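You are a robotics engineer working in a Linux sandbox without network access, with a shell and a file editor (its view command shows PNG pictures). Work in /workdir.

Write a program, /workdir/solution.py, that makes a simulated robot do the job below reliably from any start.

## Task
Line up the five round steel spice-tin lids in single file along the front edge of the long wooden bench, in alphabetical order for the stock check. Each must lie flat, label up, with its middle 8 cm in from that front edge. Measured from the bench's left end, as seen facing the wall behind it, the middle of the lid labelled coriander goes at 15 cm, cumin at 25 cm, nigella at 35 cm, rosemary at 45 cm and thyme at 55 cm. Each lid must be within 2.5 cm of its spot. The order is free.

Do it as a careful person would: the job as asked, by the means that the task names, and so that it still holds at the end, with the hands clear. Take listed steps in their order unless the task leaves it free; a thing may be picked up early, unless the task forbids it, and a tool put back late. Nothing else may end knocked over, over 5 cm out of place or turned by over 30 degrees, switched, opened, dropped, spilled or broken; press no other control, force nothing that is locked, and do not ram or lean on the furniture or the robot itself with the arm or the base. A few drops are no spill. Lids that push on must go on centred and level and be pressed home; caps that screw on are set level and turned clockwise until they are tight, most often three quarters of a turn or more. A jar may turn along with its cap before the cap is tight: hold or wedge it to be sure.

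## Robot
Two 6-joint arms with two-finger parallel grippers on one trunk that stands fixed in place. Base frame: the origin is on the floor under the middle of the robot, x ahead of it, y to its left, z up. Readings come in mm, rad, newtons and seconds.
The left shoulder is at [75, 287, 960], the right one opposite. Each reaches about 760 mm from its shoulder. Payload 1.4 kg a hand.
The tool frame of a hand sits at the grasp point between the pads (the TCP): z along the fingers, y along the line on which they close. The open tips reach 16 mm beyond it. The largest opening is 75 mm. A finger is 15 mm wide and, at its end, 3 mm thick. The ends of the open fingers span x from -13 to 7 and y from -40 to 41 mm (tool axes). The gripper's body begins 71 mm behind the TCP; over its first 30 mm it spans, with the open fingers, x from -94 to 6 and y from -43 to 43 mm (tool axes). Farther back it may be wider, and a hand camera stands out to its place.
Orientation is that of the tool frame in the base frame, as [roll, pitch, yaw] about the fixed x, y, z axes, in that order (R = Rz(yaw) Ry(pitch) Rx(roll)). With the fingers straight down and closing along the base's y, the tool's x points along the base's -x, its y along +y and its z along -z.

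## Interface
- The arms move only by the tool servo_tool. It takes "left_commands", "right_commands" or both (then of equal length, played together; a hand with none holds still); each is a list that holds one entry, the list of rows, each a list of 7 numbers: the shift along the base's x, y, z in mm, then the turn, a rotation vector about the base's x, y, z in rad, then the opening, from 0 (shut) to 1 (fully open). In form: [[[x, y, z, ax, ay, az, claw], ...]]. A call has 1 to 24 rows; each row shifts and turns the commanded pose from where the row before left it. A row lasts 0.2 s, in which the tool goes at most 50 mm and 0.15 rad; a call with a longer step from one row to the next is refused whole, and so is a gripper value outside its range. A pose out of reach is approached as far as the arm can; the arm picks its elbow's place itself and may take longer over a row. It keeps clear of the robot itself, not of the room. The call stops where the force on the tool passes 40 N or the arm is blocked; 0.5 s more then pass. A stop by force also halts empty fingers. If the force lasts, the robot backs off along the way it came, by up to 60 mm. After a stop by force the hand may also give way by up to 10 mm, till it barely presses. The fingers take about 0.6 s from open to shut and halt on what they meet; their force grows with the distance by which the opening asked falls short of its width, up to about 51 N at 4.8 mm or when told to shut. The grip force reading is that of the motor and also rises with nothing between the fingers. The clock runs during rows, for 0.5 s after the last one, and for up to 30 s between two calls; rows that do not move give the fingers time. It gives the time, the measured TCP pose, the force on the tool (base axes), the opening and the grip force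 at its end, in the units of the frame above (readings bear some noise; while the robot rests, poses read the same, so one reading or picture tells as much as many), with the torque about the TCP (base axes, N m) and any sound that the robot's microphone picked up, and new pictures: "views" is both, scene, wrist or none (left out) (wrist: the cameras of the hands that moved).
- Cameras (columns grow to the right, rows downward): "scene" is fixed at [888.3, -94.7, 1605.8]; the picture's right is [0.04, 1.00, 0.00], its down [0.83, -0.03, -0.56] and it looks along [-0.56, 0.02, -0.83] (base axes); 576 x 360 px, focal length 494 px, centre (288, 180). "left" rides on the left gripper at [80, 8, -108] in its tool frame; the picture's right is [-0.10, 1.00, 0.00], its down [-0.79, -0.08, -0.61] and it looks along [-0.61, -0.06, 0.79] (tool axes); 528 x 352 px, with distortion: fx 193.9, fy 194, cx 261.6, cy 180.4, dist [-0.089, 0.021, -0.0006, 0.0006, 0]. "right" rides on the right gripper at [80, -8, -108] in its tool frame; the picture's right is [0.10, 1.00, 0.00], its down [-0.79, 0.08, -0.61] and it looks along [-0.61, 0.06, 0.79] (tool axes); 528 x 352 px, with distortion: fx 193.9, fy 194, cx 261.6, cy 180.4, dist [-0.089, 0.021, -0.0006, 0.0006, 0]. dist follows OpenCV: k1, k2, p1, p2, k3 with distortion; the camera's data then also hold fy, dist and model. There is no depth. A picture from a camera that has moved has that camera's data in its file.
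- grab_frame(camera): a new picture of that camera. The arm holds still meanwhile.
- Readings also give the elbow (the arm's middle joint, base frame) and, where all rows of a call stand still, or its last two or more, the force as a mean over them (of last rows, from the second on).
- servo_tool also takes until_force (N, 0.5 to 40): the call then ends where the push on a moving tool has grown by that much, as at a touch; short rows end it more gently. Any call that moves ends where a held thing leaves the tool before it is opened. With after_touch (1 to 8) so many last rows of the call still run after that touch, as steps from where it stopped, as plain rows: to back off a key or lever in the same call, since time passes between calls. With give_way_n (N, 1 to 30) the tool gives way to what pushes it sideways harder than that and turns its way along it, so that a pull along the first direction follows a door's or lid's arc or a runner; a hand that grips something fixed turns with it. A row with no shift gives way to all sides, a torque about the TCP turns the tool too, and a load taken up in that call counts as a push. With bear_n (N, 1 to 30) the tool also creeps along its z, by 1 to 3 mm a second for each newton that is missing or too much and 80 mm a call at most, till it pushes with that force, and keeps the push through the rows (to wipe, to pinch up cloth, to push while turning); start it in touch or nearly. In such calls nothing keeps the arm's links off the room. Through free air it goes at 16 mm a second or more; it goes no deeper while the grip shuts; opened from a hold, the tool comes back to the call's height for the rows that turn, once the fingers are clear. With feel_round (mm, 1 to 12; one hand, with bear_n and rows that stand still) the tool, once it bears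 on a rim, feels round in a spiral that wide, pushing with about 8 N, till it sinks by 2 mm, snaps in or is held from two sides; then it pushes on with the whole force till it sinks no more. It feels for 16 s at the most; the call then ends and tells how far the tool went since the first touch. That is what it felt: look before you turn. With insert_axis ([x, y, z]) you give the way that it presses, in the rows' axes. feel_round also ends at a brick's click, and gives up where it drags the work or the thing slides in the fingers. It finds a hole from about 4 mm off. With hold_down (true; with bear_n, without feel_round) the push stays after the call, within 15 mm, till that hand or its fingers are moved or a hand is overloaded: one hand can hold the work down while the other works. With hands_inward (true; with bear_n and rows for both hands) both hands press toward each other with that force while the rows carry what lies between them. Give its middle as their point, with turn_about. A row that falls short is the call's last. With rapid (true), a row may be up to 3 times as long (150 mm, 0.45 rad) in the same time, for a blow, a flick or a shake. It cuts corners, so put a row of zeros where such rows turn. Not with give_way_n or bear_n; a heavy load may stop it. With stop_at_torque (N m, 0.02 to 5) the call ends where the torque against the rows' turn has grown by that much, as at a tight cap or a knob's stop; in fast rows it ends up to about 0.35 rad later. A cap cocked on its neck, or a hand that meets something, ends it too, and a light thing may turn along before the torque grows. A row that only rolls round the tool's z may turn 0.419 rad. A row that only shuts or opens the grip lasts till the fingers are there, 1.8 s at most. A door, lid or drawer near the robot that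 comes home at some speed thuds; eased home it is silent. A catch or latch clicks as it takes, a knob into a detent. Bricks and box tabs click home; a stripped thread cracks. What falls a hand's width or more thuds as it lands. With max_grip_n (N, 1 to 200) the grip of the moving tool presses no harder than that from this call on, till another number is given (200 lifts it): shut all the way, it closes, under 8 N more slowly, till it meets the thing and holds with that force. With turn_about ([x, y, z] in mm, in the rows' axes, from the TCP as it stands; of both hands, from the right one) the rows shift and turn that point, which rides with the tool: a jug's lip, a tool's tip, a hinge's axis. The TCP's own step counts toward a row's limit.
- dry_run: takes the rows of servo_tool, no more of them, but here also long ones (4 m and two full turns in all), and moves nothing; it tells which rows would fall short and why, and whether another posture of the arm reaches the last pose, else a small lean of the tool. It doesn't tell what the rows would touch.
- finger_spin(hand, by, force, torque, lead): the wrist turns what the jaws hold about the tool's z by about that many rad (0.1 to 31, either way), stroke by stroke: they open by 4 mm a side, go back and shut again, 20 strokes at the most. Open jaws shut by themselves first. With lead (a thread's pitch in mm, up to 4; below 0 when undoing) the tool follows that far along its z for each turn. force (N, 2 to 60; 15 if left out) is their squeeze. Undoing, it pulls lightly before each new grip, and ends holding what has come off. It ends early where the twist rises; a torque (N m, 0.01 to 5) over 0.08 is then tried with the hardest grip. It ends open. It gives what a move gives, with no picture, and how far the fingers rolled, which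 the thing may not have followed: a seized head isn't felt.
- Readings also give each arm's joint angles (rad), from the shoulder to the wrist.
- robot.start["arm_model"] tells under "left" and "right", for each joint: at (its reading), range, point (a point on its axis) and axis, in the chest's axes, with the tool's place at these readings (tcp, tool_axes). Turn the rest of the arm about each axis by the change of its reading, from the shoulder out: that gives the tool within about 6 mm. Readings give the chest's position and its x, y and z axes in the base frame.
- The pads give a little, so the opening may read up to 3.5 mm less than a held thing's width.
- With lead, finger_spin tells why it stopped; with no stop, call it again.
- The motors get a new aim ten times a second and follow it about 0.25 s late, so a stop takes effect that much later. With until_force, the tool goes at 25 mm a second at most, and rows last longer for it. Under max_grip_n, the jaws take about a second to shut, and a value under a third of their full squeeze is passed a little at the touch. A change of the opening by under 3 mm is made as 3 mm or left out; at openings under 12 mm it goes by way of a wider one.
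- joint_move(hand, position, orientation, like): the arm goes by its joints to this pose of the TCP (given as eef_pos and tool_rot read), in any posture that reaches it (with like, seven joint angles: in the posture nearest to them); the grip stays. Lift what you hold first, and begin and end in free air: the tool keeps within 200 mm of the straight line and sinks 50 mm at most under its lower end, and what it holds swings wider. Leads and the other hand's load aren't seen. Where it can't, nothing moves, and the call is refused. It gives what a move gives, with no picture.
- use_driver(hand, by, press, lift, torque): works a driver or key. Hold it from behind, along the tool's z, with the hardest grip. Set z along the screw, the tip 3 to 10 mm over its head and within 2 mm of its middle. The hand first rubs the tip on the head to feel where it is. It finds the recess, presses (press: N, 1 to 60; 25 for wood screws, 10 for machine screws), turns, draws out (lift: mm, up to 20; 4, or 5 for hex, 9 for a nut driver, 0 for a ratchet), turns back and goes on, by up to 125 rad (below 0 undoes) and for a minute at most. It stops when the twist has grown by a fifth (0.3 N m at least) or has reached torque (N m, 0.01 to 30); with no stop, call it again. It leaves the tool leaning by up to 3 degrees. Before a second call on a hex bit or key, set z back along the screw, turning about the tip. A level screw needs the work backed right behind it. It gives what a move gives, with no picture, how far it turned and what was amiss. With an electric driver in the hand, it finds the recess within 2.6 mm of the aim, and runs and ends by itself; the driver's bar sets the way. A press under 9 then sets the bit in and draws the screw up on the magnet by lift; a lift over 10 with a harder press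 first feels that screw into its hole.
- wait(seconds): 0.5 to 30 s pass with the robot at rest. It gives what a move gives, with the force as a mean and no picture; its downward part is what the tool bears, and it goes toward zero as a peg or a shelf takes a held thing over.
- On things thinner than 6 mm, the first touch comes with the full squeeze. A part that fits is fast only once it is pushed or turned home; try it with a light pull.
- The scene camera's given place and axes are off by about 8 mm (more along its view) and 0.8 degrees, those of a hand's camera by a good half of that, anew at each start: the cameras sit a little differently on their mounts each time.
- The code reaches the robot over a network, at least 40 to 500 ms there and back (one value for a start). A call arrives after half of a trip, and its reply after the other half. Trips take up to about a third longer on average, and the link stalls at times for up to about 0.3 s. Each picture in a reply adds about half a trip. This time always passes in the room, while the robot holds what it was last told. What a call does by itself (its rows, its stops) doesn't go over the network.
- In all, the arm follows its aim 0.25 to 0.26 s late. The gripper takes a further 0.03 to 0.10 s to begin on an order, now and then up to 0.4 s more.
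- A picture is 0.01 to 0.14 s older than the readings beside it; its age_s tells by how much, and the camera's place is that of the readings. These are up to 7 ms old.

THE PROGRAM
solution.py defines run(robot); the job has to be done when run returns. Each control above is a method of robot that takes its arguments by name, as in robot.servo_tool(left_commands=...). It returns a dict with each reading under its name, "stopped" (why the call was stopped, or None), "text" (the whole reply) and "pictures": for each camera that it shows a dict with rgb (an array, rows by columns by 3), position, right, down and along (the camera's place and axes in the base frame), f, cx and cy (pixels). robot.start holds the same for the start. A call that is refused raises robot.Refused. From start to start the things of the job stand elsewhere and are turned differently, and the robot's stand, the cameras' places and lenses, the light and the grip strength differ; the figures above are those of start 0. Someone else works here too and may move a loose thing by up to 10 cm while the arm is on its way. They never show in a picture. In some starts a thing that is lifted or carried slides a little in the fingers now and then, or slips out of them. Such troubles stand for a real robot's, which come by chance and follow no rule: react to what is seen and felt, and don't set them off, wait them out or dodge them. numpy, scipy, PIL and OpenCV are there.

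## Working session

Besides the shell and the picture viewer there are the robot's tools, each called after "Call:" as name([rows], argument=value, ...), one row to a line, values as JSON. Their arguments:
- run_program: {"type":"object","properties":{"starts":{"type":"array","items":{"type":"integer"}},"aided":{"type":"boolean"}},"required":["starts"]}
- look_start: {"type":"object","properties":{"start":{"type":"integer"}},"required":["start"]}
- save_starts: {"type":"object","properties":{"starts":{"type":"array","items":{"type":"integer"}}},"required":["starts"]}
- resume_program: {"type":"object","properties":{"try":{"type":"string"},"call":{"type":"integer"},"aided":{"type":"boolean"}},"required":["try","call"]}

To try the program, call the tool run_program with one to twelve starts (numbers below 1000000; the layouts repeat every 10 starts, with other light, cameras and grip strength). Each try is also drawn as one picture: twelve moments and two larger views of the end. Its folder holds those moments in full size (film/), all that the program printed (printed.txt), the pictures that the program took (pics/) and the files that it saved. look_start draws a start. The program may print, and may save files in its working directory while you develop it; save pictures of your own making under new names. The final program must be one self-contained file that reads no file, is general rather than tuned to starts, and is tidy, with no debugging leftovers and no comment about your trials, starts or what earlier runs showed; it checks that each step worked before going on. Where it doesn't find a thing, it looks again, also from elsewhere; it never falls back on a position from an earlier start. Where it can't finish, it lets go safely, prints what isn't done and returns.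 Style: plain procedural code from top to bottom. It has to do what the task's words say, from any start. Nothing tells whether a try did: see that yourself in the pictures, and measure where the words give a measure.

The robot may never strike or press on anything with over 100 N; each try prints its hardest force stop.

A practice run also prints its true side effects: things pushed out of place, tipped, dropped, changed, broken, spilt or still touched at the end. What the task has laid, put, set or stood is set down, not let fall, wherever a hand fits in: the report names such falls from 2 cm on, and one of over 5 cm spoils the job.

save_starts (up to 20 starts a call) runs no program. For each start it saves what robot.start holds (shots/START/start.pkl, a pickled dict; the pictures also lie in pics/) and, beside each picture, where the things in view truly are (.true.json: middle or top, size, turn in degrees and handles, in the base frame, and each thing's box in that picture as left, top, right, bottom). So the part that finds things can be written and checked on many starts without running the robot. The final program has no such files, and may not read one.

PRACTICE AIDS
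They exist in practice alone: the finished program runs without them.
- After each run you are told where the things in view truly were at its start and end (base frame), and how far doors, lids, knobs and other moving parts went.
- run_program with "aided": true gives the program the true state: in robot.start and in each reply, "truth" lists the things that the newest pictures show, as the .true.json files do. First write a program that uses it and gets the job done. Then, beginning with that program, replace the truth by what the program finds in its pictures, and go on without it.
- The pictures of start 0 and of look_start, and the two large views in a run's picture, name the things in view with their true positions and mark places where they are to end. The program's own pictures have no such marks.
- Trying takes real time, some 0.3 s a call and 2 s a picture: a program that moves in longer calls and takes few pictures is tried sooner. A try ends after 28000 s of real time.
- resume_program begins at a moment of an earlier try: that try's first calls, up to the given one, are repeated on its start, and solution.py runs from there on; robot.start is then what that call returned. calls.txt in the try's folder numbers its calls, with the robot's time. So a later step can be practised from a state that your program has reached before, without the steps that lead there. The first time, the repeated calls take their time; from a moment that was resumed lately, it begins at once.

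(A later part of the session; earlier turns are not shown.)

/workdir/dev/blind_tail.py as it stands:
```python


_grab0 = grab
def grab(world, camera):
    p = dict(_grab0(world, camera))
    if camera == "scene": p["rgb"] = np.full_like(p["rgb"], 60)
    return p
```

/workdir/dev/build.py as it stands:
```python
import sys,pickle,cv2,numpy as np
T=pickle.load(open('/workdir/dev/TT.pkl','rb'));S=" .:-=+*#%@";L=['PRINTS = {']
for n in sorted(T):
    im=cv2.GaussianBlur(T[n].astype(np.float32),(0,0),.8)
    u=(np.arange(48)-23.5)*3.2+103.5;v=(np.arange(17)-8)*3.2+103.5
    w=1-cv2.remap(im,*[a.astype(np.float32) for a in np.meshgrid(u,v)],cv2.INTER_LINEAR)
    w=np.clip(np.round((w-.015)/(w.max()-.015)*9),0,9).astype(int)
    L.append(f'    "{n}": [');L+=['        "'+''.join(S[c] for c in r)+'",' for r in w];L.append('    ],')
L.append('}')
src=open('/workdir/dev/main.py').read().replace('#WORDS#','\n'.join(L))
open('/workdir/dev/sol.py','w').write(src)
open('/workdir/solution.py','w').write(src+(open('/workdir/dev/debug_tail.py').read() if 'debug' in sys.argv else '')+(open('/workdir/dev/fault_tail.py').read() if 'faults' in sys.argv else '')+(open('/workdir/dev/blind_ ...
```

Call:
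run_program(starts=[61,62,63,64,65,66,67,68,69,70,71,72])

```text
start 61: the program ran to its end; ended at 381 s after 132 calls; force stops 0; side effects: none; picture: runs/030_start61/film.png
truly, at the start (base frame, mm): coriander tin lid middle [580.0, 79.0, 827.0], turned 180.0 degrees; long bench top [530.0, -450.0, 820.0], turned 180.0 degrees; cumin tin lid middle [620.0, 189.0, 827.0], turned 180.0 degrees; nigella tin lid middle [580.0, -91.0, 827.0], turned 180.0 degrees; rosemary tin lid middle [640.0, -6.0, 827.0], turned 180.0 degrees; thyme tin lid middle [590.0, -211.0, 827.0], turned 180.0 degrees
truly, at the end (base frame, mm): coriander tin lid middle [478.0, 228.0, 827.0], turned -166.0 degrees; long bench top [530.0, -450.0, 820.0], turned 180.0 degrees; cumin tin lid middle [479.0, 133.0, 827.0], turned 170.0 degrees; nigella tin lid middle [479.0, 29.0, 827.0], turned -163.0 degrees; rosemary tin lid middle [480.0, -67.0, 827.0], turned 166.0 degrees; thyme tin lid middle [476.0, -167.0, 827.0], turned -172.0 degrees
Done: all five lids lie at their spots.

start 62: the program ran to its end; ended at 342 s after 115 calls; force stops 0; side effects: none; picture: runs/030_start62/film.png
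truly, at the start (base frame, mm): coriander tin lid middle [580.0, 155.0, 827.0], turned 180.0 degrees; long bench top [530.0, -450.0, 820.0], turned 180.0 degrees; cumin tin lid middle [620.0, 265.0, 827.0], turned 180.0 degrees; nigella tin lid middle [580.0, -15.0, 827.0], turned 180.0 degrees; rosemary tin lid middle [640.0, 70.0, 827.0], turned 180.0 degrees; thyme tin lid middle [590.0, -135.0, 827.0], turned 180.0 degrees
truly, at the end (base frame, mm): coriander tin lid middle [480.0, 227.0, 827.0], turned -173.0 degrees; long bench top [530.0, -450.0, 820.0], turned 180.0 degrees; cumin tin lid middle [480.0, 129.0, 827.0], turned 161.0 degrees; nigella tin lid middle [482.0, 27.0, 827.0], turned -171.0 degrees; rosemary tin lid middle [481.0, -70.0, 827.0], turned 159.0 degrees; thyme tin lid middle [479.0, -169.0, 827.0], turned 180.0 degrees
Done: all five lids lie at their spots.

start 63: the program ran to its end; ended at 355 s after 116 calls; force stops 0; side effects: none; picture: runs/030_start63/film.png
truly, at the start (base frame, mm): coriander tin lid middle [530.0, 193.0, 827.0], turned 180.0 degrees; long bench top [480.0, -400.0, 820.0], turned 180.0 degrees; cumin tin lid middle [570.0, 303.0, 827.0], turned 180.0 degrees; nigella tin lid middle [530.0, 23.0, 827.0], turned 180.0 degrees; rosemary tin lid middle [590.0, 108.0, 827.0], turned 180.0 degrees; thyme tin lid middle [540.0, -97.0, 827.0], turned 180.0 degrees
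truly, at the end (base frame, mm): coriander tin lid middle [429.0, 277.0, 827.0], turned -171.0 degrees; long bench top [480.0, -400.0, 820.0], turned 180.0 degrees; cumin tin lid middle [429.0, 175.0, 827.0], turned 161.0 degrees; nigella tin lid middle [431.0, 74.0, 827.0], turned 180.0 degrees; rosemary tin lid middle [428.0, -24.0, 827.0], turned 159.0 degrees; thyme tin lid middle [433.0, -124.0, 827.0], turned -177.0 degrees
Done: all five lids lie at their spots.

start 64: the program ran to its end; ended at 367 s after 116 calls; force stops 0; side effects: none; picture: runs/030_start64/film.png
truly, at the start (base frame, mm): coriander tin lid middle [530.0, -15.0, 827.0], turned 180.0 degrees; long bench top [480.0, -450.0, 820.0], turned 180.0 degrees; cumin tin lid middle [570.0, 95.0, 827.0], turned 180.0 degrees; nigella tin lid middle [530.0, -185.0, 827.0], turned 180.0 degrees; rosemary tin lid middle [590.0, -100.0, 827.0], turned 180.0 degrees; thyme tin lid middle [540.0, -305.0, 827.0], turned 180.0 degrees
truly, at the end (base frame, mm): coriander tin lid middle [432.0, 228.0, 827.0], turned -158.0 degrees; long bench top [480.0, -450.0, 820.0], turned 180.0 degrees; cumin tin lid middle [432.0, 129.0, 827.0], turned 177.0 degrees; nigella tin lid middle [438.0, 24.0, 827.0], turned -153.0 degrees; rosemary tin lid middle [434.0, -75.0, 827.0], turned -169.0 degrees; thyme tin lid middle [432.0, -176.0, 827.0], turned -161.0 degrees
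Done: all five lids lie at their spots.

start 65: the program ran to its end; ended at 348 s after 117 calls; force stops 0; side effects: none; picture: runs/030_start65/film.png
truly, at the start (base frame, mm): coriander tin lid middle [530.0, 237.0, 827.0], turned 180.0 degrees; long bench top [480.0, -400.0, 820.0], turned 180.0 degrees; cumin tin lid middle [570.0, 347.0, 827.0], turned 180.0 degrees; nigella tin lid middle [530.0, 67.0, 827.0], turned 180.0 degrees; rosemary tin lid middle [590.0, 152.0, 827.0], turned 180.0 degrees; thyme tin lid middle [540.0, -53.0, 827.0], turned 180.0 degrees
truly, at the end (base frame, mm): coriander tin lid middle [432.0, 282.0, 827.0], turned -175.0 degrees; long bench top [480.0, -400.0, 820.0], turned 180.0 degrees; cumin tin lid middle [430.0, 180.0, 827.0], turned 155.0 degrees; nigella tin lid middle [431.0, 82.0, 827.0], turned 176.0 degrees; rosemary tin lid middle [431.0, -18.0, 827.0], turned 156.0 degrees; thyme tin lid middle [429.0, -117.0, 827.0], turned -175.0 degrees
Done: all five lids lie at their spots.

start 66: the program ran to its end; ended at 352 s after 122 calls; force stops 0; side effects: none; picture: runs/030_start66/film.png
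truly, at the start (base frame, mm): coriander tin lid middle [580.0, 55.0, 827.0], turned 180.0 degrees; long bench top [530.0, -450.0, 820.0], turned 180.0 degrees; cumin tin lid middle [620.0, 165.0, 827.0], turned 180.0 degrees; nigella tin lid middle [580.0, -115.0, 827.0], turned 180.0 degrees; rosemary tin lid middle [640.0, -30.0, 827.0], turned 180.0 degrees; thyme tin lid middle [590.0, -235.0, 827.0], turned 180.0 degrees
truly, at the end (base frame, mm): coriander tin lid middle [473.0, 230.0, 827.0], turned -168.0 degrees; long bench top [530.0, -450.0, 820.0], turned 180.0 degrees; cumin tin lid middle [479.0, 130.0, 827.0], turned 171.0 degrees; nigella tin lid middle [480.0, 29.0, 827.0], turned -161.0 degrees; rosemary tin lid middle [473.0, -73.0, 827.0], turned -171.0 degrees; thyme tin lid middle [477.0, -172.0, 827.0], turned -170.0 degrees
Done: all five lids lie at their spots.

start 67: the program ran to its end; ended at 324 s after 114 calls; force stops 0; side effects: none; picture: runs/030_start67/film.png
truly, at the start (base frame, mm): coriander tin lid middle [530.0, 270.0, 827.0], turned 180.0 degrees; long bench top [480.0, -400.0, 820.0], turned 180.0 degrees; cumin tin lid middle [570.0, 380.0, 827.0], turned 180.0 degrees; nigella tin lid middle [530.0, 100.0, 827.0], turned 180.0 degrees; rosemary tin lid middle [590.0, 185.0, 827.0], turned 180.0 degrees; thyme tin lid middle [540.0, -20.0, 827.0], turned 180.0 degrees
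truly, at the end (base frame, mm): coriander tin lid middle [427.0, 279.0, 827.0], turned -179.0 degrees; long bench top [480.0, -400.0, 820.0], turned 180.0 degrees; cumin tin lid middle [428.0, 180.0, 827.0], turned 153.0 degrees; nigella tin lid middle [429.0, 80.0, 827.0], turned 172.0 degrees; rosemary tin lid middle [427.0, -19.0, 827.0], turned 152.0 degrees; thyme tin lid middle [427.0, -118.0, 827.0], turned 176.0 degrees
Done: all five lids lie at their spots.

start 68: the program ran to its end; ended at 347 s after 120 calls; force stops 0; side effects: none; picture: runs/030_start68/film.png
truly, at the start (base frame, mm): coriander tin lid middle [530.0, -125.0, 827.0], turned 180.0 degrees; long bench top [480.0, -500.0, 820.0], turned 180.0 degrees; cumin tin lid middle [570.0, -15.0, 827.0], turned 180.0 degrees; nigella tin lid middle [530.0, -295.0, 827.0], turned 180.0 degrees; rosemary tin lid middle [590.0, -210.0, 827.0], turned 180.0 degrees; thyme tin lid middle [540.0, -415.0, 827.0], turned 180.0 degrees
truly, at the end (base frame, mm): coriander tin lid middle [425.0, 185.0, 827.0], turned -155.0 degrees; long bench top [480.0, -500.0, 820.0], turned 180.0 degrees; cumin tin lid middle [432.0, 82.0, 827.0], turned -162.0 degrees; nigella tin lid middle [432.0, -21.0, 827.0], turned -143.0 degrees; rosemary tin lid middle [433.0, -118.0, 827.0], turned -163.0 degrees; thyme tin lid middle [428.0, -219.0, 827.0], turned -154.0 degrees
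Done: all five lids lie at their spots.

start 69: the program ran to its end; ended at 391 s after 120 calls; force stops 0; side effects: none; picture: runs/030_start69/film.png
truly, at the start (base frame, mm): coriander tin lid middle [530.0, -7.0, 827.0], turned 180.0 degrees; long bench top [480.0, -400.0, 820.0], turned 180.0 degrees; cumin tin lid middle [570.0, 103.0, 827.0], turned 180.0 degrees; nigella tin lid middle [530.0, -177.0, 827.0], turned 180.0 degrees; rosemary tin lid middle [590.0, -92.0, 827.0], turned 180.0 degrees; thyme tin lid middle [540.0, -297.0, 827.0], turned 180.0 degrees
truly, at the end (base frame, mm): coriander tin lid middle [435.0, 274.0, 827.0], turned -150.0 degrees; long bench top [480.0, -400.0, 820.0], turned 180.0 degrees; cumin tin lid middle [431.0, 178.0, 827.0], turned -178.0 degrees; nigella tin lid middle [435.0, 77.0, 827.0], turned -150.0 degrees; rosemary tin lid middle [428.0, -23.0, 827.0], turned -164.0 degrees; thyme tin lid middle [429.0, -124.0, 827.0], turned -155.0 degrees
Done: all five lids lie at their spots.

start 70: the program ran to its end; ended at 346 s after 117 calls; force stops 0; side effects: none; picture: runs/030_start70/film.png
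truly, at the start (base frame, mm): coriander tin lid middle [530.0, -57.0, 827.0], turned 180.0 degrees; long bench top [480.0, -450.0, 820.0], turned 180.0 degrees; cumin tin lid middle [570.0, 53.0, 827.0], turned 180.0 degrees; nigella tin lid middle [530.0, -227.0, 827.0], turned 180.0 degrees; rosemary tin lid middle [590.0, -142.0, 827.0], turned 180.0 degrees; thyme tin lid middle [540.0, -347.0, 827.0], turned 180.0 degrees
truly, at the end (base frame, mm): coriander tin lid middle [429.0, 235.0, 827.0], turned -152.0 degrees; long bench top [480.0, -450.0, 820.0], turned 180.0 degrees; cumin tin lid middle [427.0, 135.0, 827.0], turned 178.0 degrees; nigella tin lid middle [432.0, 43.0, 827.0], turned -146.0 degrees; rosemary tin lid middle [428.0, -64.0, 827.0], turned -165.0 degrees; thyme tin lid middle [430.0, -163.0, 827.0], turned -155.0 degrees
Done: all five lids lie at their spots.

start 71: the program ran to its end; ended at 326 s after 119 calls; force stops 0; side effects: none; picture: runs/030_start71/film.png
truly, at the start (base frame, mm): coriander tin lid middle [580.0, 79.0, 827.0], turned 180.0 degrees; long bench top [530.0, -450.0, 820.0], turned 180.0 degrees; cumin tin lid middle [620.0, 189.0, 827.0], turned 180.0 degrees; nigella tin lid middle [580.0, -91.0, 827.0], turned 180.0 degrees; rosemary tin lid middle [640.0, -6.0, 827.0], turned 180.0 degrees; thyme tin lid middle [590.0, -211.0, 827.0], turned 180.0 degrees
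truly, at the end (base frame, mm): coriander tin lid middle [482.0, 228.0, 827.0], turned -167.0 degrees; long bench top [530.0, -450.0, 820.0], turned 180.0 degrees; cumin tin lid middle [482.0, 130.0, 827.0], turned 169.0 degrees; nigella tin lid middle [481.0, 30.0, 827.0], turned -163.0 degrees; rosemary tin lid middle [480.0, -70.0, 827.0], turned 166.0 degrees; thyme tin lid middle [483.0, -171.0, 827.0], turned -173.0 degrees
Done: all five lids lie at their spots.

start 72: the program ran to its end; ended at 344 s after 116 calls; force stops 0; side effects: none; picture: runs/030_start72/film.png
truly, at the start (base frame, mm): coriander tin lid middle [580.0, 155.0, 827.0], turned 180.0 degrees; long bench top [530.0, -450.0, 820.0], turned 180.0 degrees; cumin tin lid middle [620.0, 265.0, 827.0], turned 180.0 degrees; nigella tin lid middle [580.0, -15.0, 827.0], turned 180.0 degrees; rosemary tin lid middle [640.0, 70.0, 827.0], turned 180.0 degrees; thyme tin lid middle [590.0, -135.0, 827.0], turned 180.0 degrees
truly, at the end (base frame, mm): coriander tin lid middle [481.0, 230.0, 827.0], turned -173.0 degrees; long bench top [530.0, -450.0, 820.0], turned 180.0 degrees; cumin tin lid middle [479.0, 131.0, 827.0], turned 161.0 degrees; nigella tin lid middle [481.0, 28.0, 827.0], turned -170.0 degrees; rosemary tin lid middle [479.0, -69.0, 827.0], turned 159.0 degrees; thyme tin lid middle [478.0, -169.0, 827.0], turned -180.0 degrees
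Done: all five lids lie at their spots.
```

View /workdir/runs/030_start70/film.png

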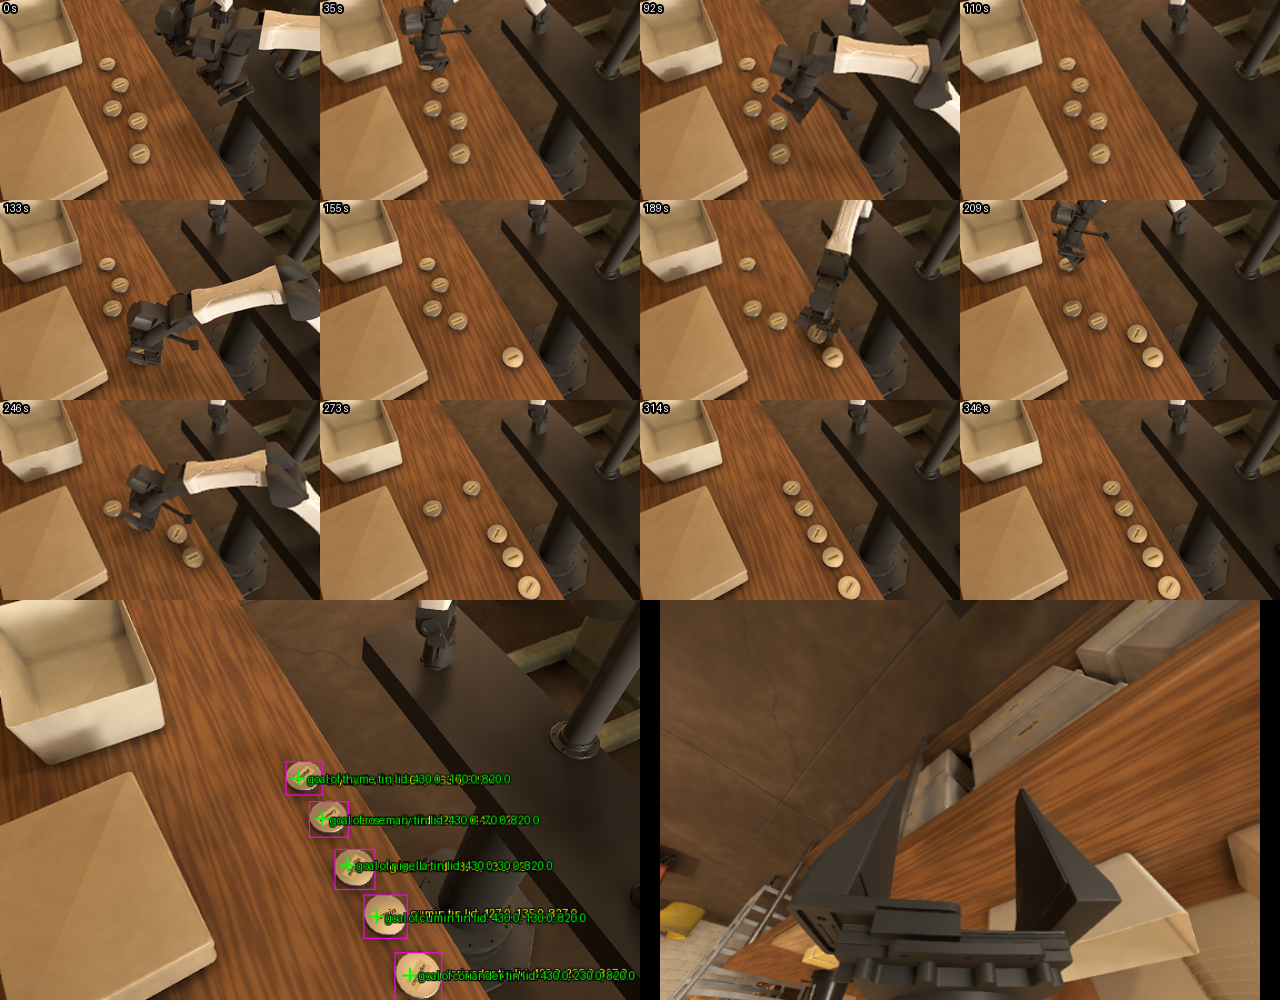

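Call:
run_program(starts=[2003,2014,2025,2036,2047,2058,2069,2070,2081,2092,2108,2116])

```text
start 2003: the program ran to its end; ended at 301 s after 112 calls; force stops 0; side effects: none; picture: runs/031_start2003/film.png
truly, at the start (base frame, mm): coriander tin lid middle [530.0, 193.0, 827.0], turned 180.0 degrees; long bench top [480.0, -400.0, 820.0], turned -180.0 degrees; cumin tin lid middle [570.0, 303.0, 827.0], turned 180.0 degrees; nigella tin lid middle [530.0, 23.0, 827.0], turned 180.0 degrees; rosemary tin lid middle [590.0, 108.0, 827.0], turned 180.0 degrees; thyme tin lid middle [540.0, -97.0, 827.0], turned 180.0 degrees
truly, at the end (base frame, mm): coriander tin lid middle [428.0, 279.0, 827.0], turned -171.0 degrees; long bench top [480.0, -400.0, 820.0], turned -180.0 degrees; cumin tin lid middle [430.0, 176.0, 827.0], turned 161.0 degrees; nigella tin lid middle [429.0, 77.0, 827.0], turned 179.0 degrees; rosemary tin lid middle [429.0, -22.0, 827.0], turned 158.0 degrees; thyme tin lid middle [430.0, -122.0, 827.0], turned -177.0 degrees
Done: all five lids lie at their spots.

start 2014: the program ran to its end; ended at 355 s after 117 calls; force stops 0; side effects: none; picture: runs/031_start2014/film.png
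truly, at the start (base frame, mm): coriander tin lid middle [530.0, -15.0, 827.0], turned 180.0 degrees; long bench top [480.0, -450.0, 820.0], turned 180.0 degrees; cumin tin lid middle [570.0, 95.0, 827.0], turned 180.0 degrees; nigella tin lid middle [530.0, -185.0, 827.0], turned 180.0 degrees; rosemary tin lid middle [590.0, -100.0, 827.0], turned 180.0 degrees; thyme tin lid middle [540.0, -305.0, 827.0], turned 180.0 degrees
truly, at the end (base frame, mm): coriander tin lid middle [424.0, 234.0, 827.0], turned -156.0 degrees; long bench top [480.0, -450.0, 820.0], turned 180.0 degrees; cumin tin lid middle [425.0, 135.0, 827.0], turned 177.0 degrees; nigella tin lid middle [433.0, 30.0, 827.0], turned -153.0 degrees; rosemary tin lid middle [431.0, -69.0, 827.0], turned -167.0 degrees; thyme tin lid middle [431.0, -171.0, 827.0], turned -160.0 degrees
Done: all five lids lie at their spots.

start 2025: the program ran to its end; ended at 332 s after 113 calls; force stops 0; side effects: none; picture: runs/031_start2025/film.png
truly, at the start (base frame, mm): coriander tin lid middle [530.0, 237.0, 827.0], turned 180.0 degrees; long bench top [480.0, -400.0, 820.0], turned -180.0 degrees; cumin tin lid middle [570.0, 347.0, 827.0], turned 180.0 degrees; nigella tin lid middle [530.0, 67.0, 827.0], turned 180.0 degrees; rosemary tin lid middle [590.0, 152.0, 827.0], turned 180.0 degrees; thyme tin lid middle [540.0, -53.0, 827.0], turned 180.0 degrees
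truly, at the end (base frame, mm): coriander tin lid middle [430.0, 278.0, 827.0], turned -176.0 degrees; long bench top [480.0, -400.0, 820.0], turned -180.0 degrees; cumin tin lid middle [429.0, 178.0, 827.0], turned 156.0 degrees; nigella tin lid middle [431.0, 79.0, 827.0], turned 176.0 degrees; rosemary tin lid middle [430.0, -19.0, 827.0], turned 154.0 degrees; thyme tin lid middle [430.0, -118.0, 827.0], turned 179.0 degrees
Done: all five lids lie at their spots.

start 2036: the program ran to its end; ended at 335 s after 116 calls; force stops 0; side effects: none; picture: runs/031_start2036/film.png
truly, at the start (base frame, mm): coriander tin lid middle [580.0, 55.0, 827.0], turned 180.0 degrees; long bench top [530.0, -450.0, 820.0], turned 180.0 degrees; cumin tin lid middle [620.0, 165.0, 827.0], turned 180.0 degrees; nigella tin lid middle [580.0, -115.0, 827.0], turned 180.0 degrees; rosemary tin lid middle [640.0, -30.0, 827.0], turned 180.0 degrees; thyme tin lid middle [590.0, -235.0, 827.0], turned 180.0 degrees
truly, at the end (base frame, mm): coriander tin lid middle [478.0, 229.0, 827.0], turned -165.0 degrees; long bench top [530.0, -450.0, 820.0], turned 180.0 degrees; cumin tin lid middle [479.0, 130.0, 827.0], turned 172.0 degrees; nigella tin lid middle [481.0, 27.0, 827.0], turned -161.0 degrees; rosemary tin lid middle [478.0, -70.0, 827.0], turned -175.0 degrees; thyme tin lid middle [480.0, -169.0, 827.0], turned -170.0 degrees
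Done: all five lids lie at their spots.

start 2047: the program ran to its end; ended at 335 s after 123 calls; force stops 0; side effects: none; picture: runs/031_start2047/film.png
truly, at the start (base frame, mm): coriander tin lid middle [530.0, 270.0, 827.0], turned 180.0 degrees; long bench top [480.0, -400.0, 820.0], turned 180.0 degrees; cumin tin lid middle [570.0, 380.0, 827.0], turned 180.0 degrees; nigella tin lid middle [530.0, 100.0, 827.0], turned 180.0 degrees; rosemary tin lid middle [590.0, 185.0, 827.0], turned 180.0 degrees; thyme tin lid middle [540.0, -20.0, 827.0], turned 180.0 degrees
truly, at the end (base frame, mm): coriander tin lid middle [426.0, 278.0, 827.0], turned -180.0 degrees; long bench top [480.0, -400.0, 820.0], turned 180.0 degrees; cumin tin lid middle [424.0, 179.0, 827.0], turned 148.0 degrees; nigella tin lid middle [432.0, 81.0, 827.0], turned 168.0 degrees; rosemary tin lid middle [426.0, -19.0, 827.0], turned 152.0 degrees; thyme tin lid middle [426.0, -118.0, 827.0], turned 177.0 degrees
Done: all five lids lie at their spots.

start 2058: the program ran to its end; ended at 335 s after 121 calls; force stops 0; side effects: none; picture: runs/031_start2058/film.png
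truly, at the start (base frame, mm): coriander tin lid middle [530.0, -125.0, 827.0], turned 180.0 degrees; long bench top [480.0, -500.0, 820.0], turned 180.0 degrees; cumin tin lid middle [570.0, -15.0, 827.0], turned 180.0 degrees; nigella tin lid middle [530.0, -295.0, 827.0], turned 180.0 degrees; rosemary tin lid middle [590.0, -210.0, 827.0], turned 180.0 degrees; thyme tin lid middle [540.0, -415.0, 827.0], turned 180.0 degrees
truly, at the end (base frame, mm): coriander tin lid middle [429.0, 181.0, 827.0], turned -156.0 degrees; long bench top [480.0, -500.0, 820.0], turned 180.0 degrees; cumin tin lid middle [432.0, 80.0, 827.0], turned -163.0 degrees; nigella tin lid middle [435.0, -23.0, 827.0], turned -143.0 degrees; rosemary tin lid middle [431.0, -123.0, 827.0], turned -165.0 degrees; thyme tin lid middle [432.0, -224.0, 827.0], turned -154.0 degrees
Done: all five lids lie at their spots.

start 2069: the program ran to its end; ended at 356 s after 119 calls; force stops 0; side effects: none; picture: runs/031_start2069/film.png
truly, at the start (base frame, mm): coriander tin lid middle [530.0, -7.0, 827.0], turned 180.0 degrees; long bench top [480.0, -400.0, 820.0], turned -180.0 degrees; cumin tin lid middle [570.0, 103.0, 827.0], turned 180.0 degrees; nigella tin lid middle [530.0, -177.0, 827.0], turned 180.0 degrees; rosemary tin lid middle [590.0, -92.0, 827.0], turned 180.0 degrees; thyme tin lid middle [540.0, -297.0, 827.0], turned 180.0 degrees
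truly, at the end (base frame, mm): coriander tin lid middle [429.0, 279.0, 827.0], turned -150.0 degrees; long bench top [480.0, -400.0, 820.0], turned -180.0 degrees; cumin tin lid middle [427.0, 180.0, 827.0], turned -178.0 degrees; nigella tin lid middle [428.0, 82.0, 827.0], turned -149.0 degrees; rosemary tin lid middle [427.0, -20.0, 827.0], turned -164.0 degrees; thyme tin lid middle [428.0, -116.0, 827.0], turned -154.0 degrees
Done: all five lids lie at their spots.

start 2070: the program ran to its end; ended at 356 s after 129 calls; force stops 0; side effects: none; picture: runs/031_start2070/film.png
truly, at the start (base frame, mm): coriander tin lid middle [530.0, -57.0, 827.0], turned 180.0 degrees; long bench top [480.0, -450.0, 820.0], turned 180.0 degrees; cumin tin lid middle [570.0, 53.0, 827.0], turned 180.0 degrees; nigella tin lid middle [530.0, -227.0, 827.0], turned 180.0 degrees; rosemary tin lid middle [590.0, -142.0, 827.0], turned 180.0 degrees; thyme tin lid middle [540.0, -347.0, 827.0], turned 180.0 degrees
truly, at the end (base frame, mm): coriander tin lid middle [424.0, 236.0, 827.0], turned -153.0 degrees; long bench top [480.0, -450.0, 820.0], turned 180.0 degrees; cumin tin lid middle [424.0, 133.0, 827.0], turned -179.0 degrees; nigella tin lid middle [432.0, 38.0, 827.0], turned -149.0 degrees; rosemary tin lid middle [428.0, -65.0, 827.0], turned -164.0 degrees; thyme tin lid middle [431.0, -167.0, 827.0], turned -155.0 degrees
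Done: all five lids lie at their spots.

start 2081: the program ran to its end; ended at 346 s after 123 calls; force stops 0; side effects: none; picture: runs/031_start2081/film.png
truly, at the start (base frame, mm): coriander tin lid middle [580.0, 79.0, 827.0], turned 180.0 degrees; long bench top [530.0, -450.0, 820.0], turned 180.0 degrees; cumin tin lid middle [620.0, 189.0, 827.0], turned 180.0 degrees; nigella tin lid middle [580.0, -91.0, 827.0], turned 180.0 degrees; rosemary tin lid middle [640.0, -6.0, 827.0], turned 180.0 degrees; thyme tin lid middle [590.0, -211.0, 827.0], turned 180.0 degrees
truly, at the end (base frame, mm): coriander tin lid middle [476.0, 228.0, 827.0], turned -167.0 degrees; long bench top [530.0, -450.0, 820.0], turned 180.0 degrees; cumin tin lid middle [478.0, 130.0, 827.0], turned 169.0 degrees; nigella tin lid middle [480.0, 30.0, 827.0], turned -163.0 degrees; rosemary tin lid middle [481.0, -69.0, 827.0], turned 166.0 degrees; thyme tin lid middle [479.0, -172.0, 827.0], turned -173.0 degrees
Done: all five lids lie at their spots.

start 2092: the program ran to its end; ended at 309 s after 115 calls; force stops 0; side effects: none; picture: runs/031_start2092/film.png
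truly, at the start (base frame, mm): coriander tin lid middle [580.0, 155.0, 827.0], turned 180.0 degrees; long bench top [530.0, -450.0, 820.0], turned 180.0 degrees; cumin tin lid middle [620.0, 265.0, 827.0], turned 180.0 degrees; nigella tin lid middle [580.0, -15.0, 827.0], turned 180.0 degrees; rosemary tin lid middle [640.0, 70.0, 827.0], turned 180.0 degrees; thyme tin lid middle [590.0, -135.0, 827.0], turned 180.0 degrees
truly, at the end (base frame, mm): coriander tin lid middle [482.0, 227.0, 827.0], turned -174.0 degrees; long bench top [530.0, -450.0, 820.0], turned 180.0 degrees; cumin tin lid middle [481.0, 131.0, 827.0], turned 162.0 degrees; nigella tin lid middle [481.0, 24.0, 827.0], turned -163.0 degrees; rosemary tin lid middle [482.0, -69.0, 827.0], turned 159.0 degrees; thyme tin lid middle [480.0, -170.0, 827.0], turned 180.0 degrees
Done: all five lids lie at their spots.

start 2108: the program ran to its end; ended at 453 s after 161 calls; force stops 0; side effects: none; picture: runs/031_start2108/film.png
truly, at the start (base frame, mm): coriander tin lid middle [530.0, -125.0, 827.0], turned 180.0 degrees; long bench top [480.0, -500.0, 820.0], turned 180.0 degrees; cumin tin lid middle [570.0, -15.0, 827.0], turned 180.0 degrees; nigella tin lid middle [530.0, -295.0, 827.0], turned 180.0 degrees; rosemary tin lid middle [590.0, -210.0, 827.0], turned 180.0 degrees; thyme tin lid middle [540.0, -415.0, 827.0], turned 180.0 degrees
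truly, at the end (base frame, mm): coriander tin lid middle [431.0, 180.0, 827.0], turned -169.0 degrees; long bench top [480.0, -500.0, 820.0], turned 180.0 degrees; cumin tin lid middle [432.0, 79.0, 827.0], turned -163.0 degrees; nigella tin lid middle [433.0, -26.0, 827.0], turned -144.0 degrees; rosemary tin lid middle [428.0, -123.0, 827.0], turned -164.0 degrees; thyme tin lid middle [434.0, -223.0, 827.0], turned -150.0 degrees
Done: all five lids lie at their spots.

start 2116: the program ran to its end; ended at 359 s after 121 calls; force stops 0; side effects: none; picture: runs/031_start2116/film.png
truly, at the start (base frame, mm): coriander tin lid middle [580.0, 55.0, 827.0], turned 180.0 degrees; long bench top [530.0, -450.0, 820.0], turned 180.0 degrees; cumin tin lid middle [620.0, 165.0, 827.0], turned 180.0 degrees; nigella tin lid middle [580.0, -115.0, 827.0], turned 180.0 degrees; rosemary tin lid middle [640.0, -30.0, 827.0], turned 180.0 degrees; thyme tin lid middle [590.0, -235.0, 827.0], turned 180.0 degrees
truly, at the end (base frame, mm): coriander tin lid middle [476.0, 230.0, 827.0], turned -165.0 degrees; long bench top [530.0, -450.0, 820.0], turned 180.0 degrees; cumin tin lid middle [479.0, 130.0, 827.0], turned 172.0 degrees; nigella tin lid middle [481.0, 30.0, 827.0], turned -161.0 degrees; rosemary tin lid middle [479.0, -72.0, 827.0], turned -176.0 degrees; thyme tin lid middle [479.0, -174.0, 827.0], turned -171.0 degrees
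Done: all five lids lie at their spots.
```

View /workdir/runs/031_start2108/film.png

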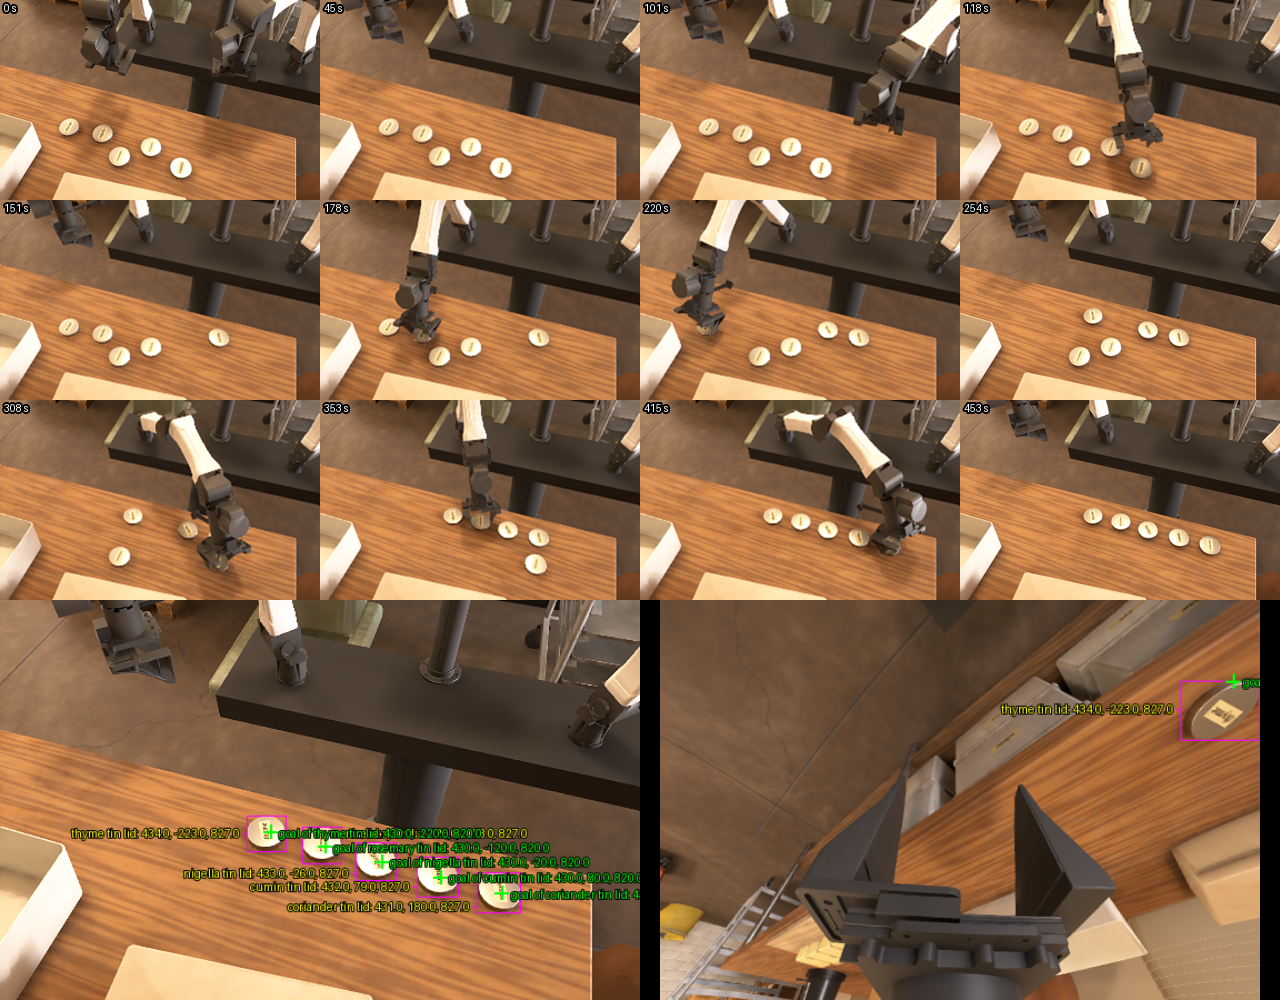

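```bash
cd /workdir && cat runs/031_start2108/printed.txt; ls runs/031_start2108/pics | grep png | tr '\n' ' '; echo; awk '{printf "%s:%s%s ", $1,$2,($4=="grab_frame"?"G":"")}' runs/031_start2108/calls.txt; md5sum solution.py runs/031_start2108/solution.py runs/030_start61/solution.py
```

```text
Done: all five lids lie at their spots.
000_left.png 000_right.png 000_scene.png 001_scene.png 005_right.png 008_right.png 013_left.png 016_left.png 019_left.png 022_left.png 025_scene.png 028_right.png 030_right.png 031_scene.png 048_scene.png 050_right.png 054_right.png 055_scene.png 071_scene.png 073_right.png 075_right.png 076_scene.png 090_scene.png 093_left.png 098_scene.png 101_left.png 106_scene.png 108_right.png 113_right.png 127_scene.png 129_right.png 131_right.png 132_scene.png 146_scene.png 148_left.png 151_scene.png 154_right.png 158_right.png 159_scene.png 175_scene.png 177_left.png 180_right.png 182_right.png 185_scene.png 
1:0.1G 2:16.2 3:17.9 4:18.1G 5:37.6 6:37.8G 7:45.4 8:50.8 9:51.0G 10:71.8 11:72.0G 12:95.7 13:95.9G 14:101.3 15:101.5G 16:107.7 17:108.0G 18:118.1 19:118.3G 20:121.8 21:122.2G 22:124.0G 23:129.9 24:131.2 25:133.0 26:134.3 27:135.7 28:136.8 29:139.7 30:141.4 31:142.9 32:144.1 33:145.7 34:151.2 35:152.3 36:152.6G 37:159.7 38:159.9G 39:163.9 40:165.1 41:165.4G 42:167.4G 43:173.6 44:174.9 45:176.1 46:177.8 47:179.1 48:180.4 49:185.2 50:186.5 51:188.0 52:189.2 53:190.7 54:196.3 55:197.2 56:197.5G 57:204.2 58:204.5G 59:207.4 60:207.7G 61:209.2G 62:214.8 63:216.5 64:217.9 65:219.3 66:220.4 67:224.0 68:225.2 69:226.7 70:227.8 71:229.4 72:233.5 73:233.7G 74:243.5 75:244.4 76:244.7G 77:247.6 78:253.1 79:254.2 80:254.5G 81:265.2 82:266.1 83:266.3G 84:270.0 85:275.6 86:276.7 87:277.0G 88:286.6 89:286.9G 90:292.1 91:293.2 92:294.3 93:294.6G 94:299.3 95:300.5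 96:302.2 97:303.6 98:304.9 99:308.2 100:309.7 101:311.3 102:312.4 103:313.9 104:319.4 105:320.9 106:321.2G 107:329.9 108:330.1G 109:332.6 110:332.9G 111:333.8G 112:340.1 113:341.4 114:343.1 115:344.5 116:345.8 117:347.1 118:350.3 119:351.4 120:353.1 121:354.3 122:355.6 123:360.3 124:360.6G 125:369.2 126:369.4G 127:372.2 128:376.7 129:376.9G 130:385.9 131:386.8 132:387.0G 133:390.0 134:391.1 135:392.3 136:392.6G 137:394.4G 138:399.2 139:400.6 140:401.7 141:403.4 142:404.8 143:406.1 144:407.3 145:410.0 146:411.1 147:412.8 148:413.9 149:415.5 150:421.0 151:422.5 152:422.8G 153:430.2 154:430.4G 155:436.2 156:441.1 157:441.3G 158:445.0 159:445.2G 160:452.1 161:452.4G eefa8ffd8ee7808479312fd9b6e4fa76  solution.py
eefa8ffd8ee7808479312fd9b6e4fa76  runs/031_start2108/solution.py
eefa8ffd8ee7808479312fd9b6e4fa76  runs/030_start61/solution.py
```

```bash
cd /workdir && python3 - <<'E'
import cv2,numpy as np
d='runs/031_start2108/pics/'
names=['013_left','016_left','019_left','022_left','093_left','101_left','148_left','177_left','098_scene']
ims=[]
for n in names:
    im=cv2.resize(cv2.imread(d+n+'.png'),(528,352));cv2.putText(im,n,(5,20),0,.7,(0,255,0),2);ims.append(im)
cv2.imwrite('/tmp/m2108.png',np.vstack([np.hstack(ims[i:i+3]) for i in (0,3,6)]))
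E
```

```text
(no output)
```

View /tmp/m2108.png

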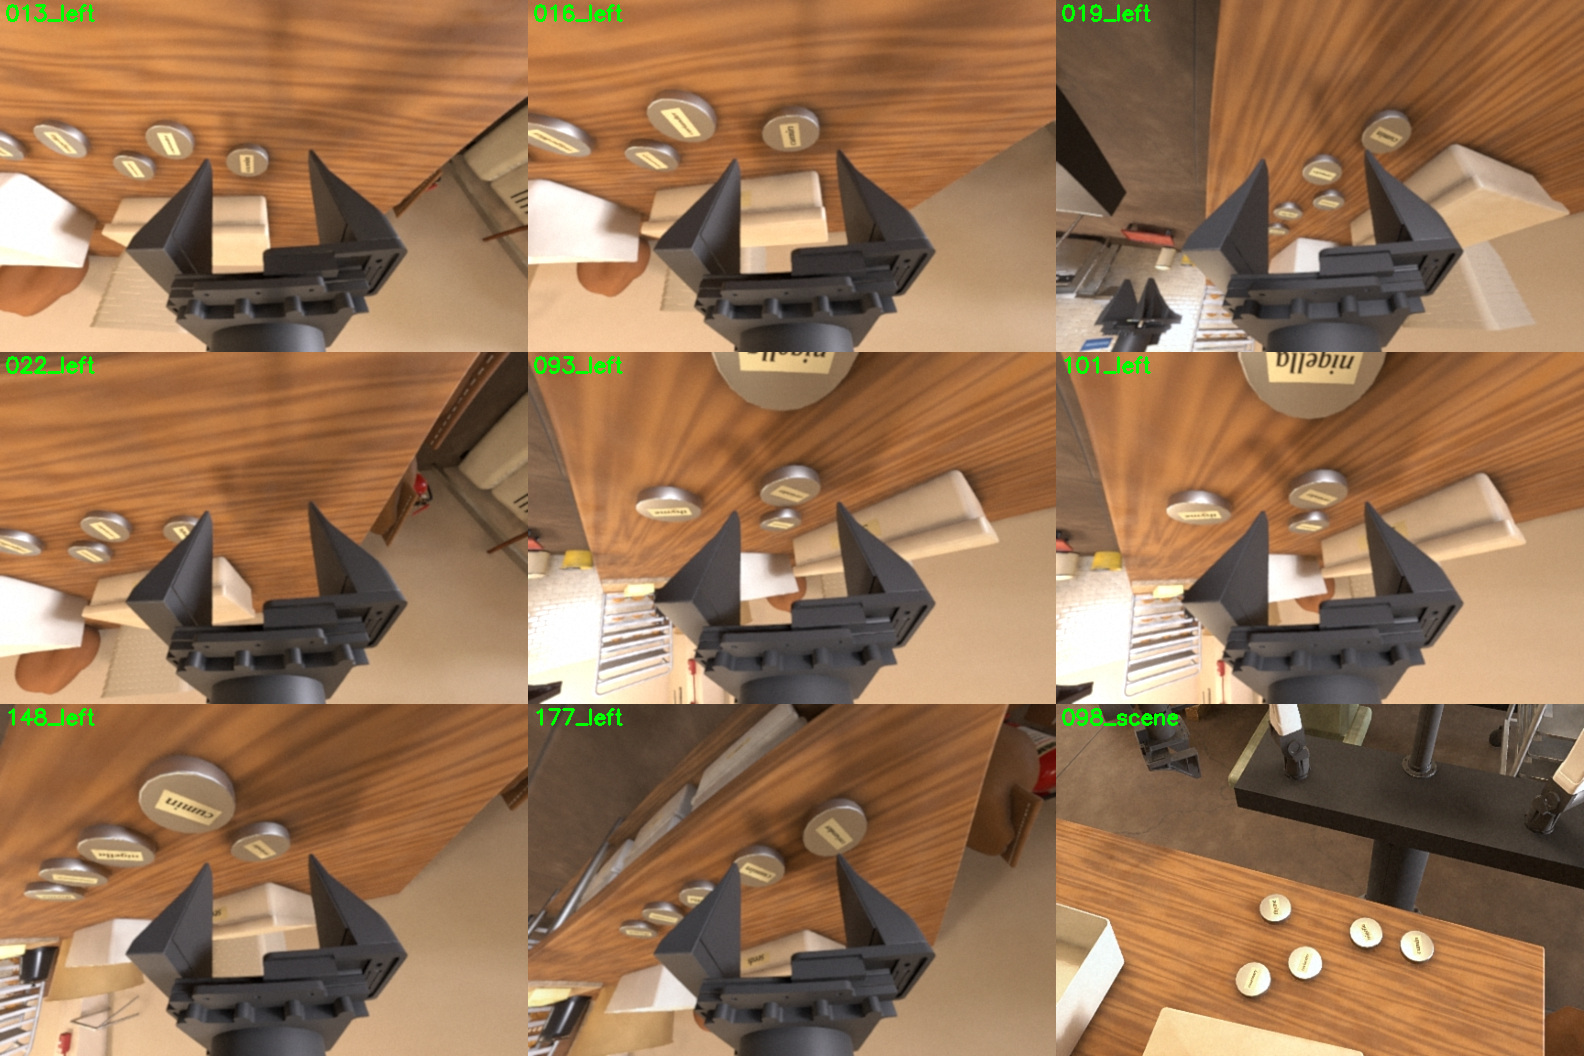

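```bash
cd /workdir && cp solution.py dev/final_v6.py && python3 dev/build.py debug
```

```text
(no output)
```

Call:
run_program(starts=[2108], aided=true)

```text
start 2108: the program ran to its end; ended at 369 s after 139 calls; force stops 0; side effects: none; picture: runs/032_start2108/film.png
truly, at the start (base frame, mm): coriander tin lid middle [530.0, -125.0, 827.0], turned 180.0 degrees; long bench top [480.0, -500.0, 820.0], turned 180.0 degrees; cumin tin lid middle [570.0, -15.0, 827.0], turned 180.0 degrees; nigella tin lid middle [530.0, -295.0, 827.0], turned 180.0 degrees; rosemary tin lid middle [590.0, -210.0, 827.0], turned 180.0 degrees; thyme tin lid middle [540.0, -415.0, 827.0], turned 180.0 degrees
truly, at the end (base frame, mm): coriander tin lid middle [426.0, 180.0, 827.0], turned -156.0 degrees; long bench top [480.0, -500.0, 820.0], turned 180.0 degrees; cumin tin lid middle [430.0, 86.0, 827.0], turned -162.0 degrees; nigella tin lid middle [432.0, -17.0, 827.0], turned -126.0 degrees; rosemary tin lid middle [430.0, -121.0, 827.0], turned -164.0 degrees; thyme tin lid middle [430.0, -221.0, 827.0], turned -154.0 degrees
Done: all five lids lie at their spots.
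```

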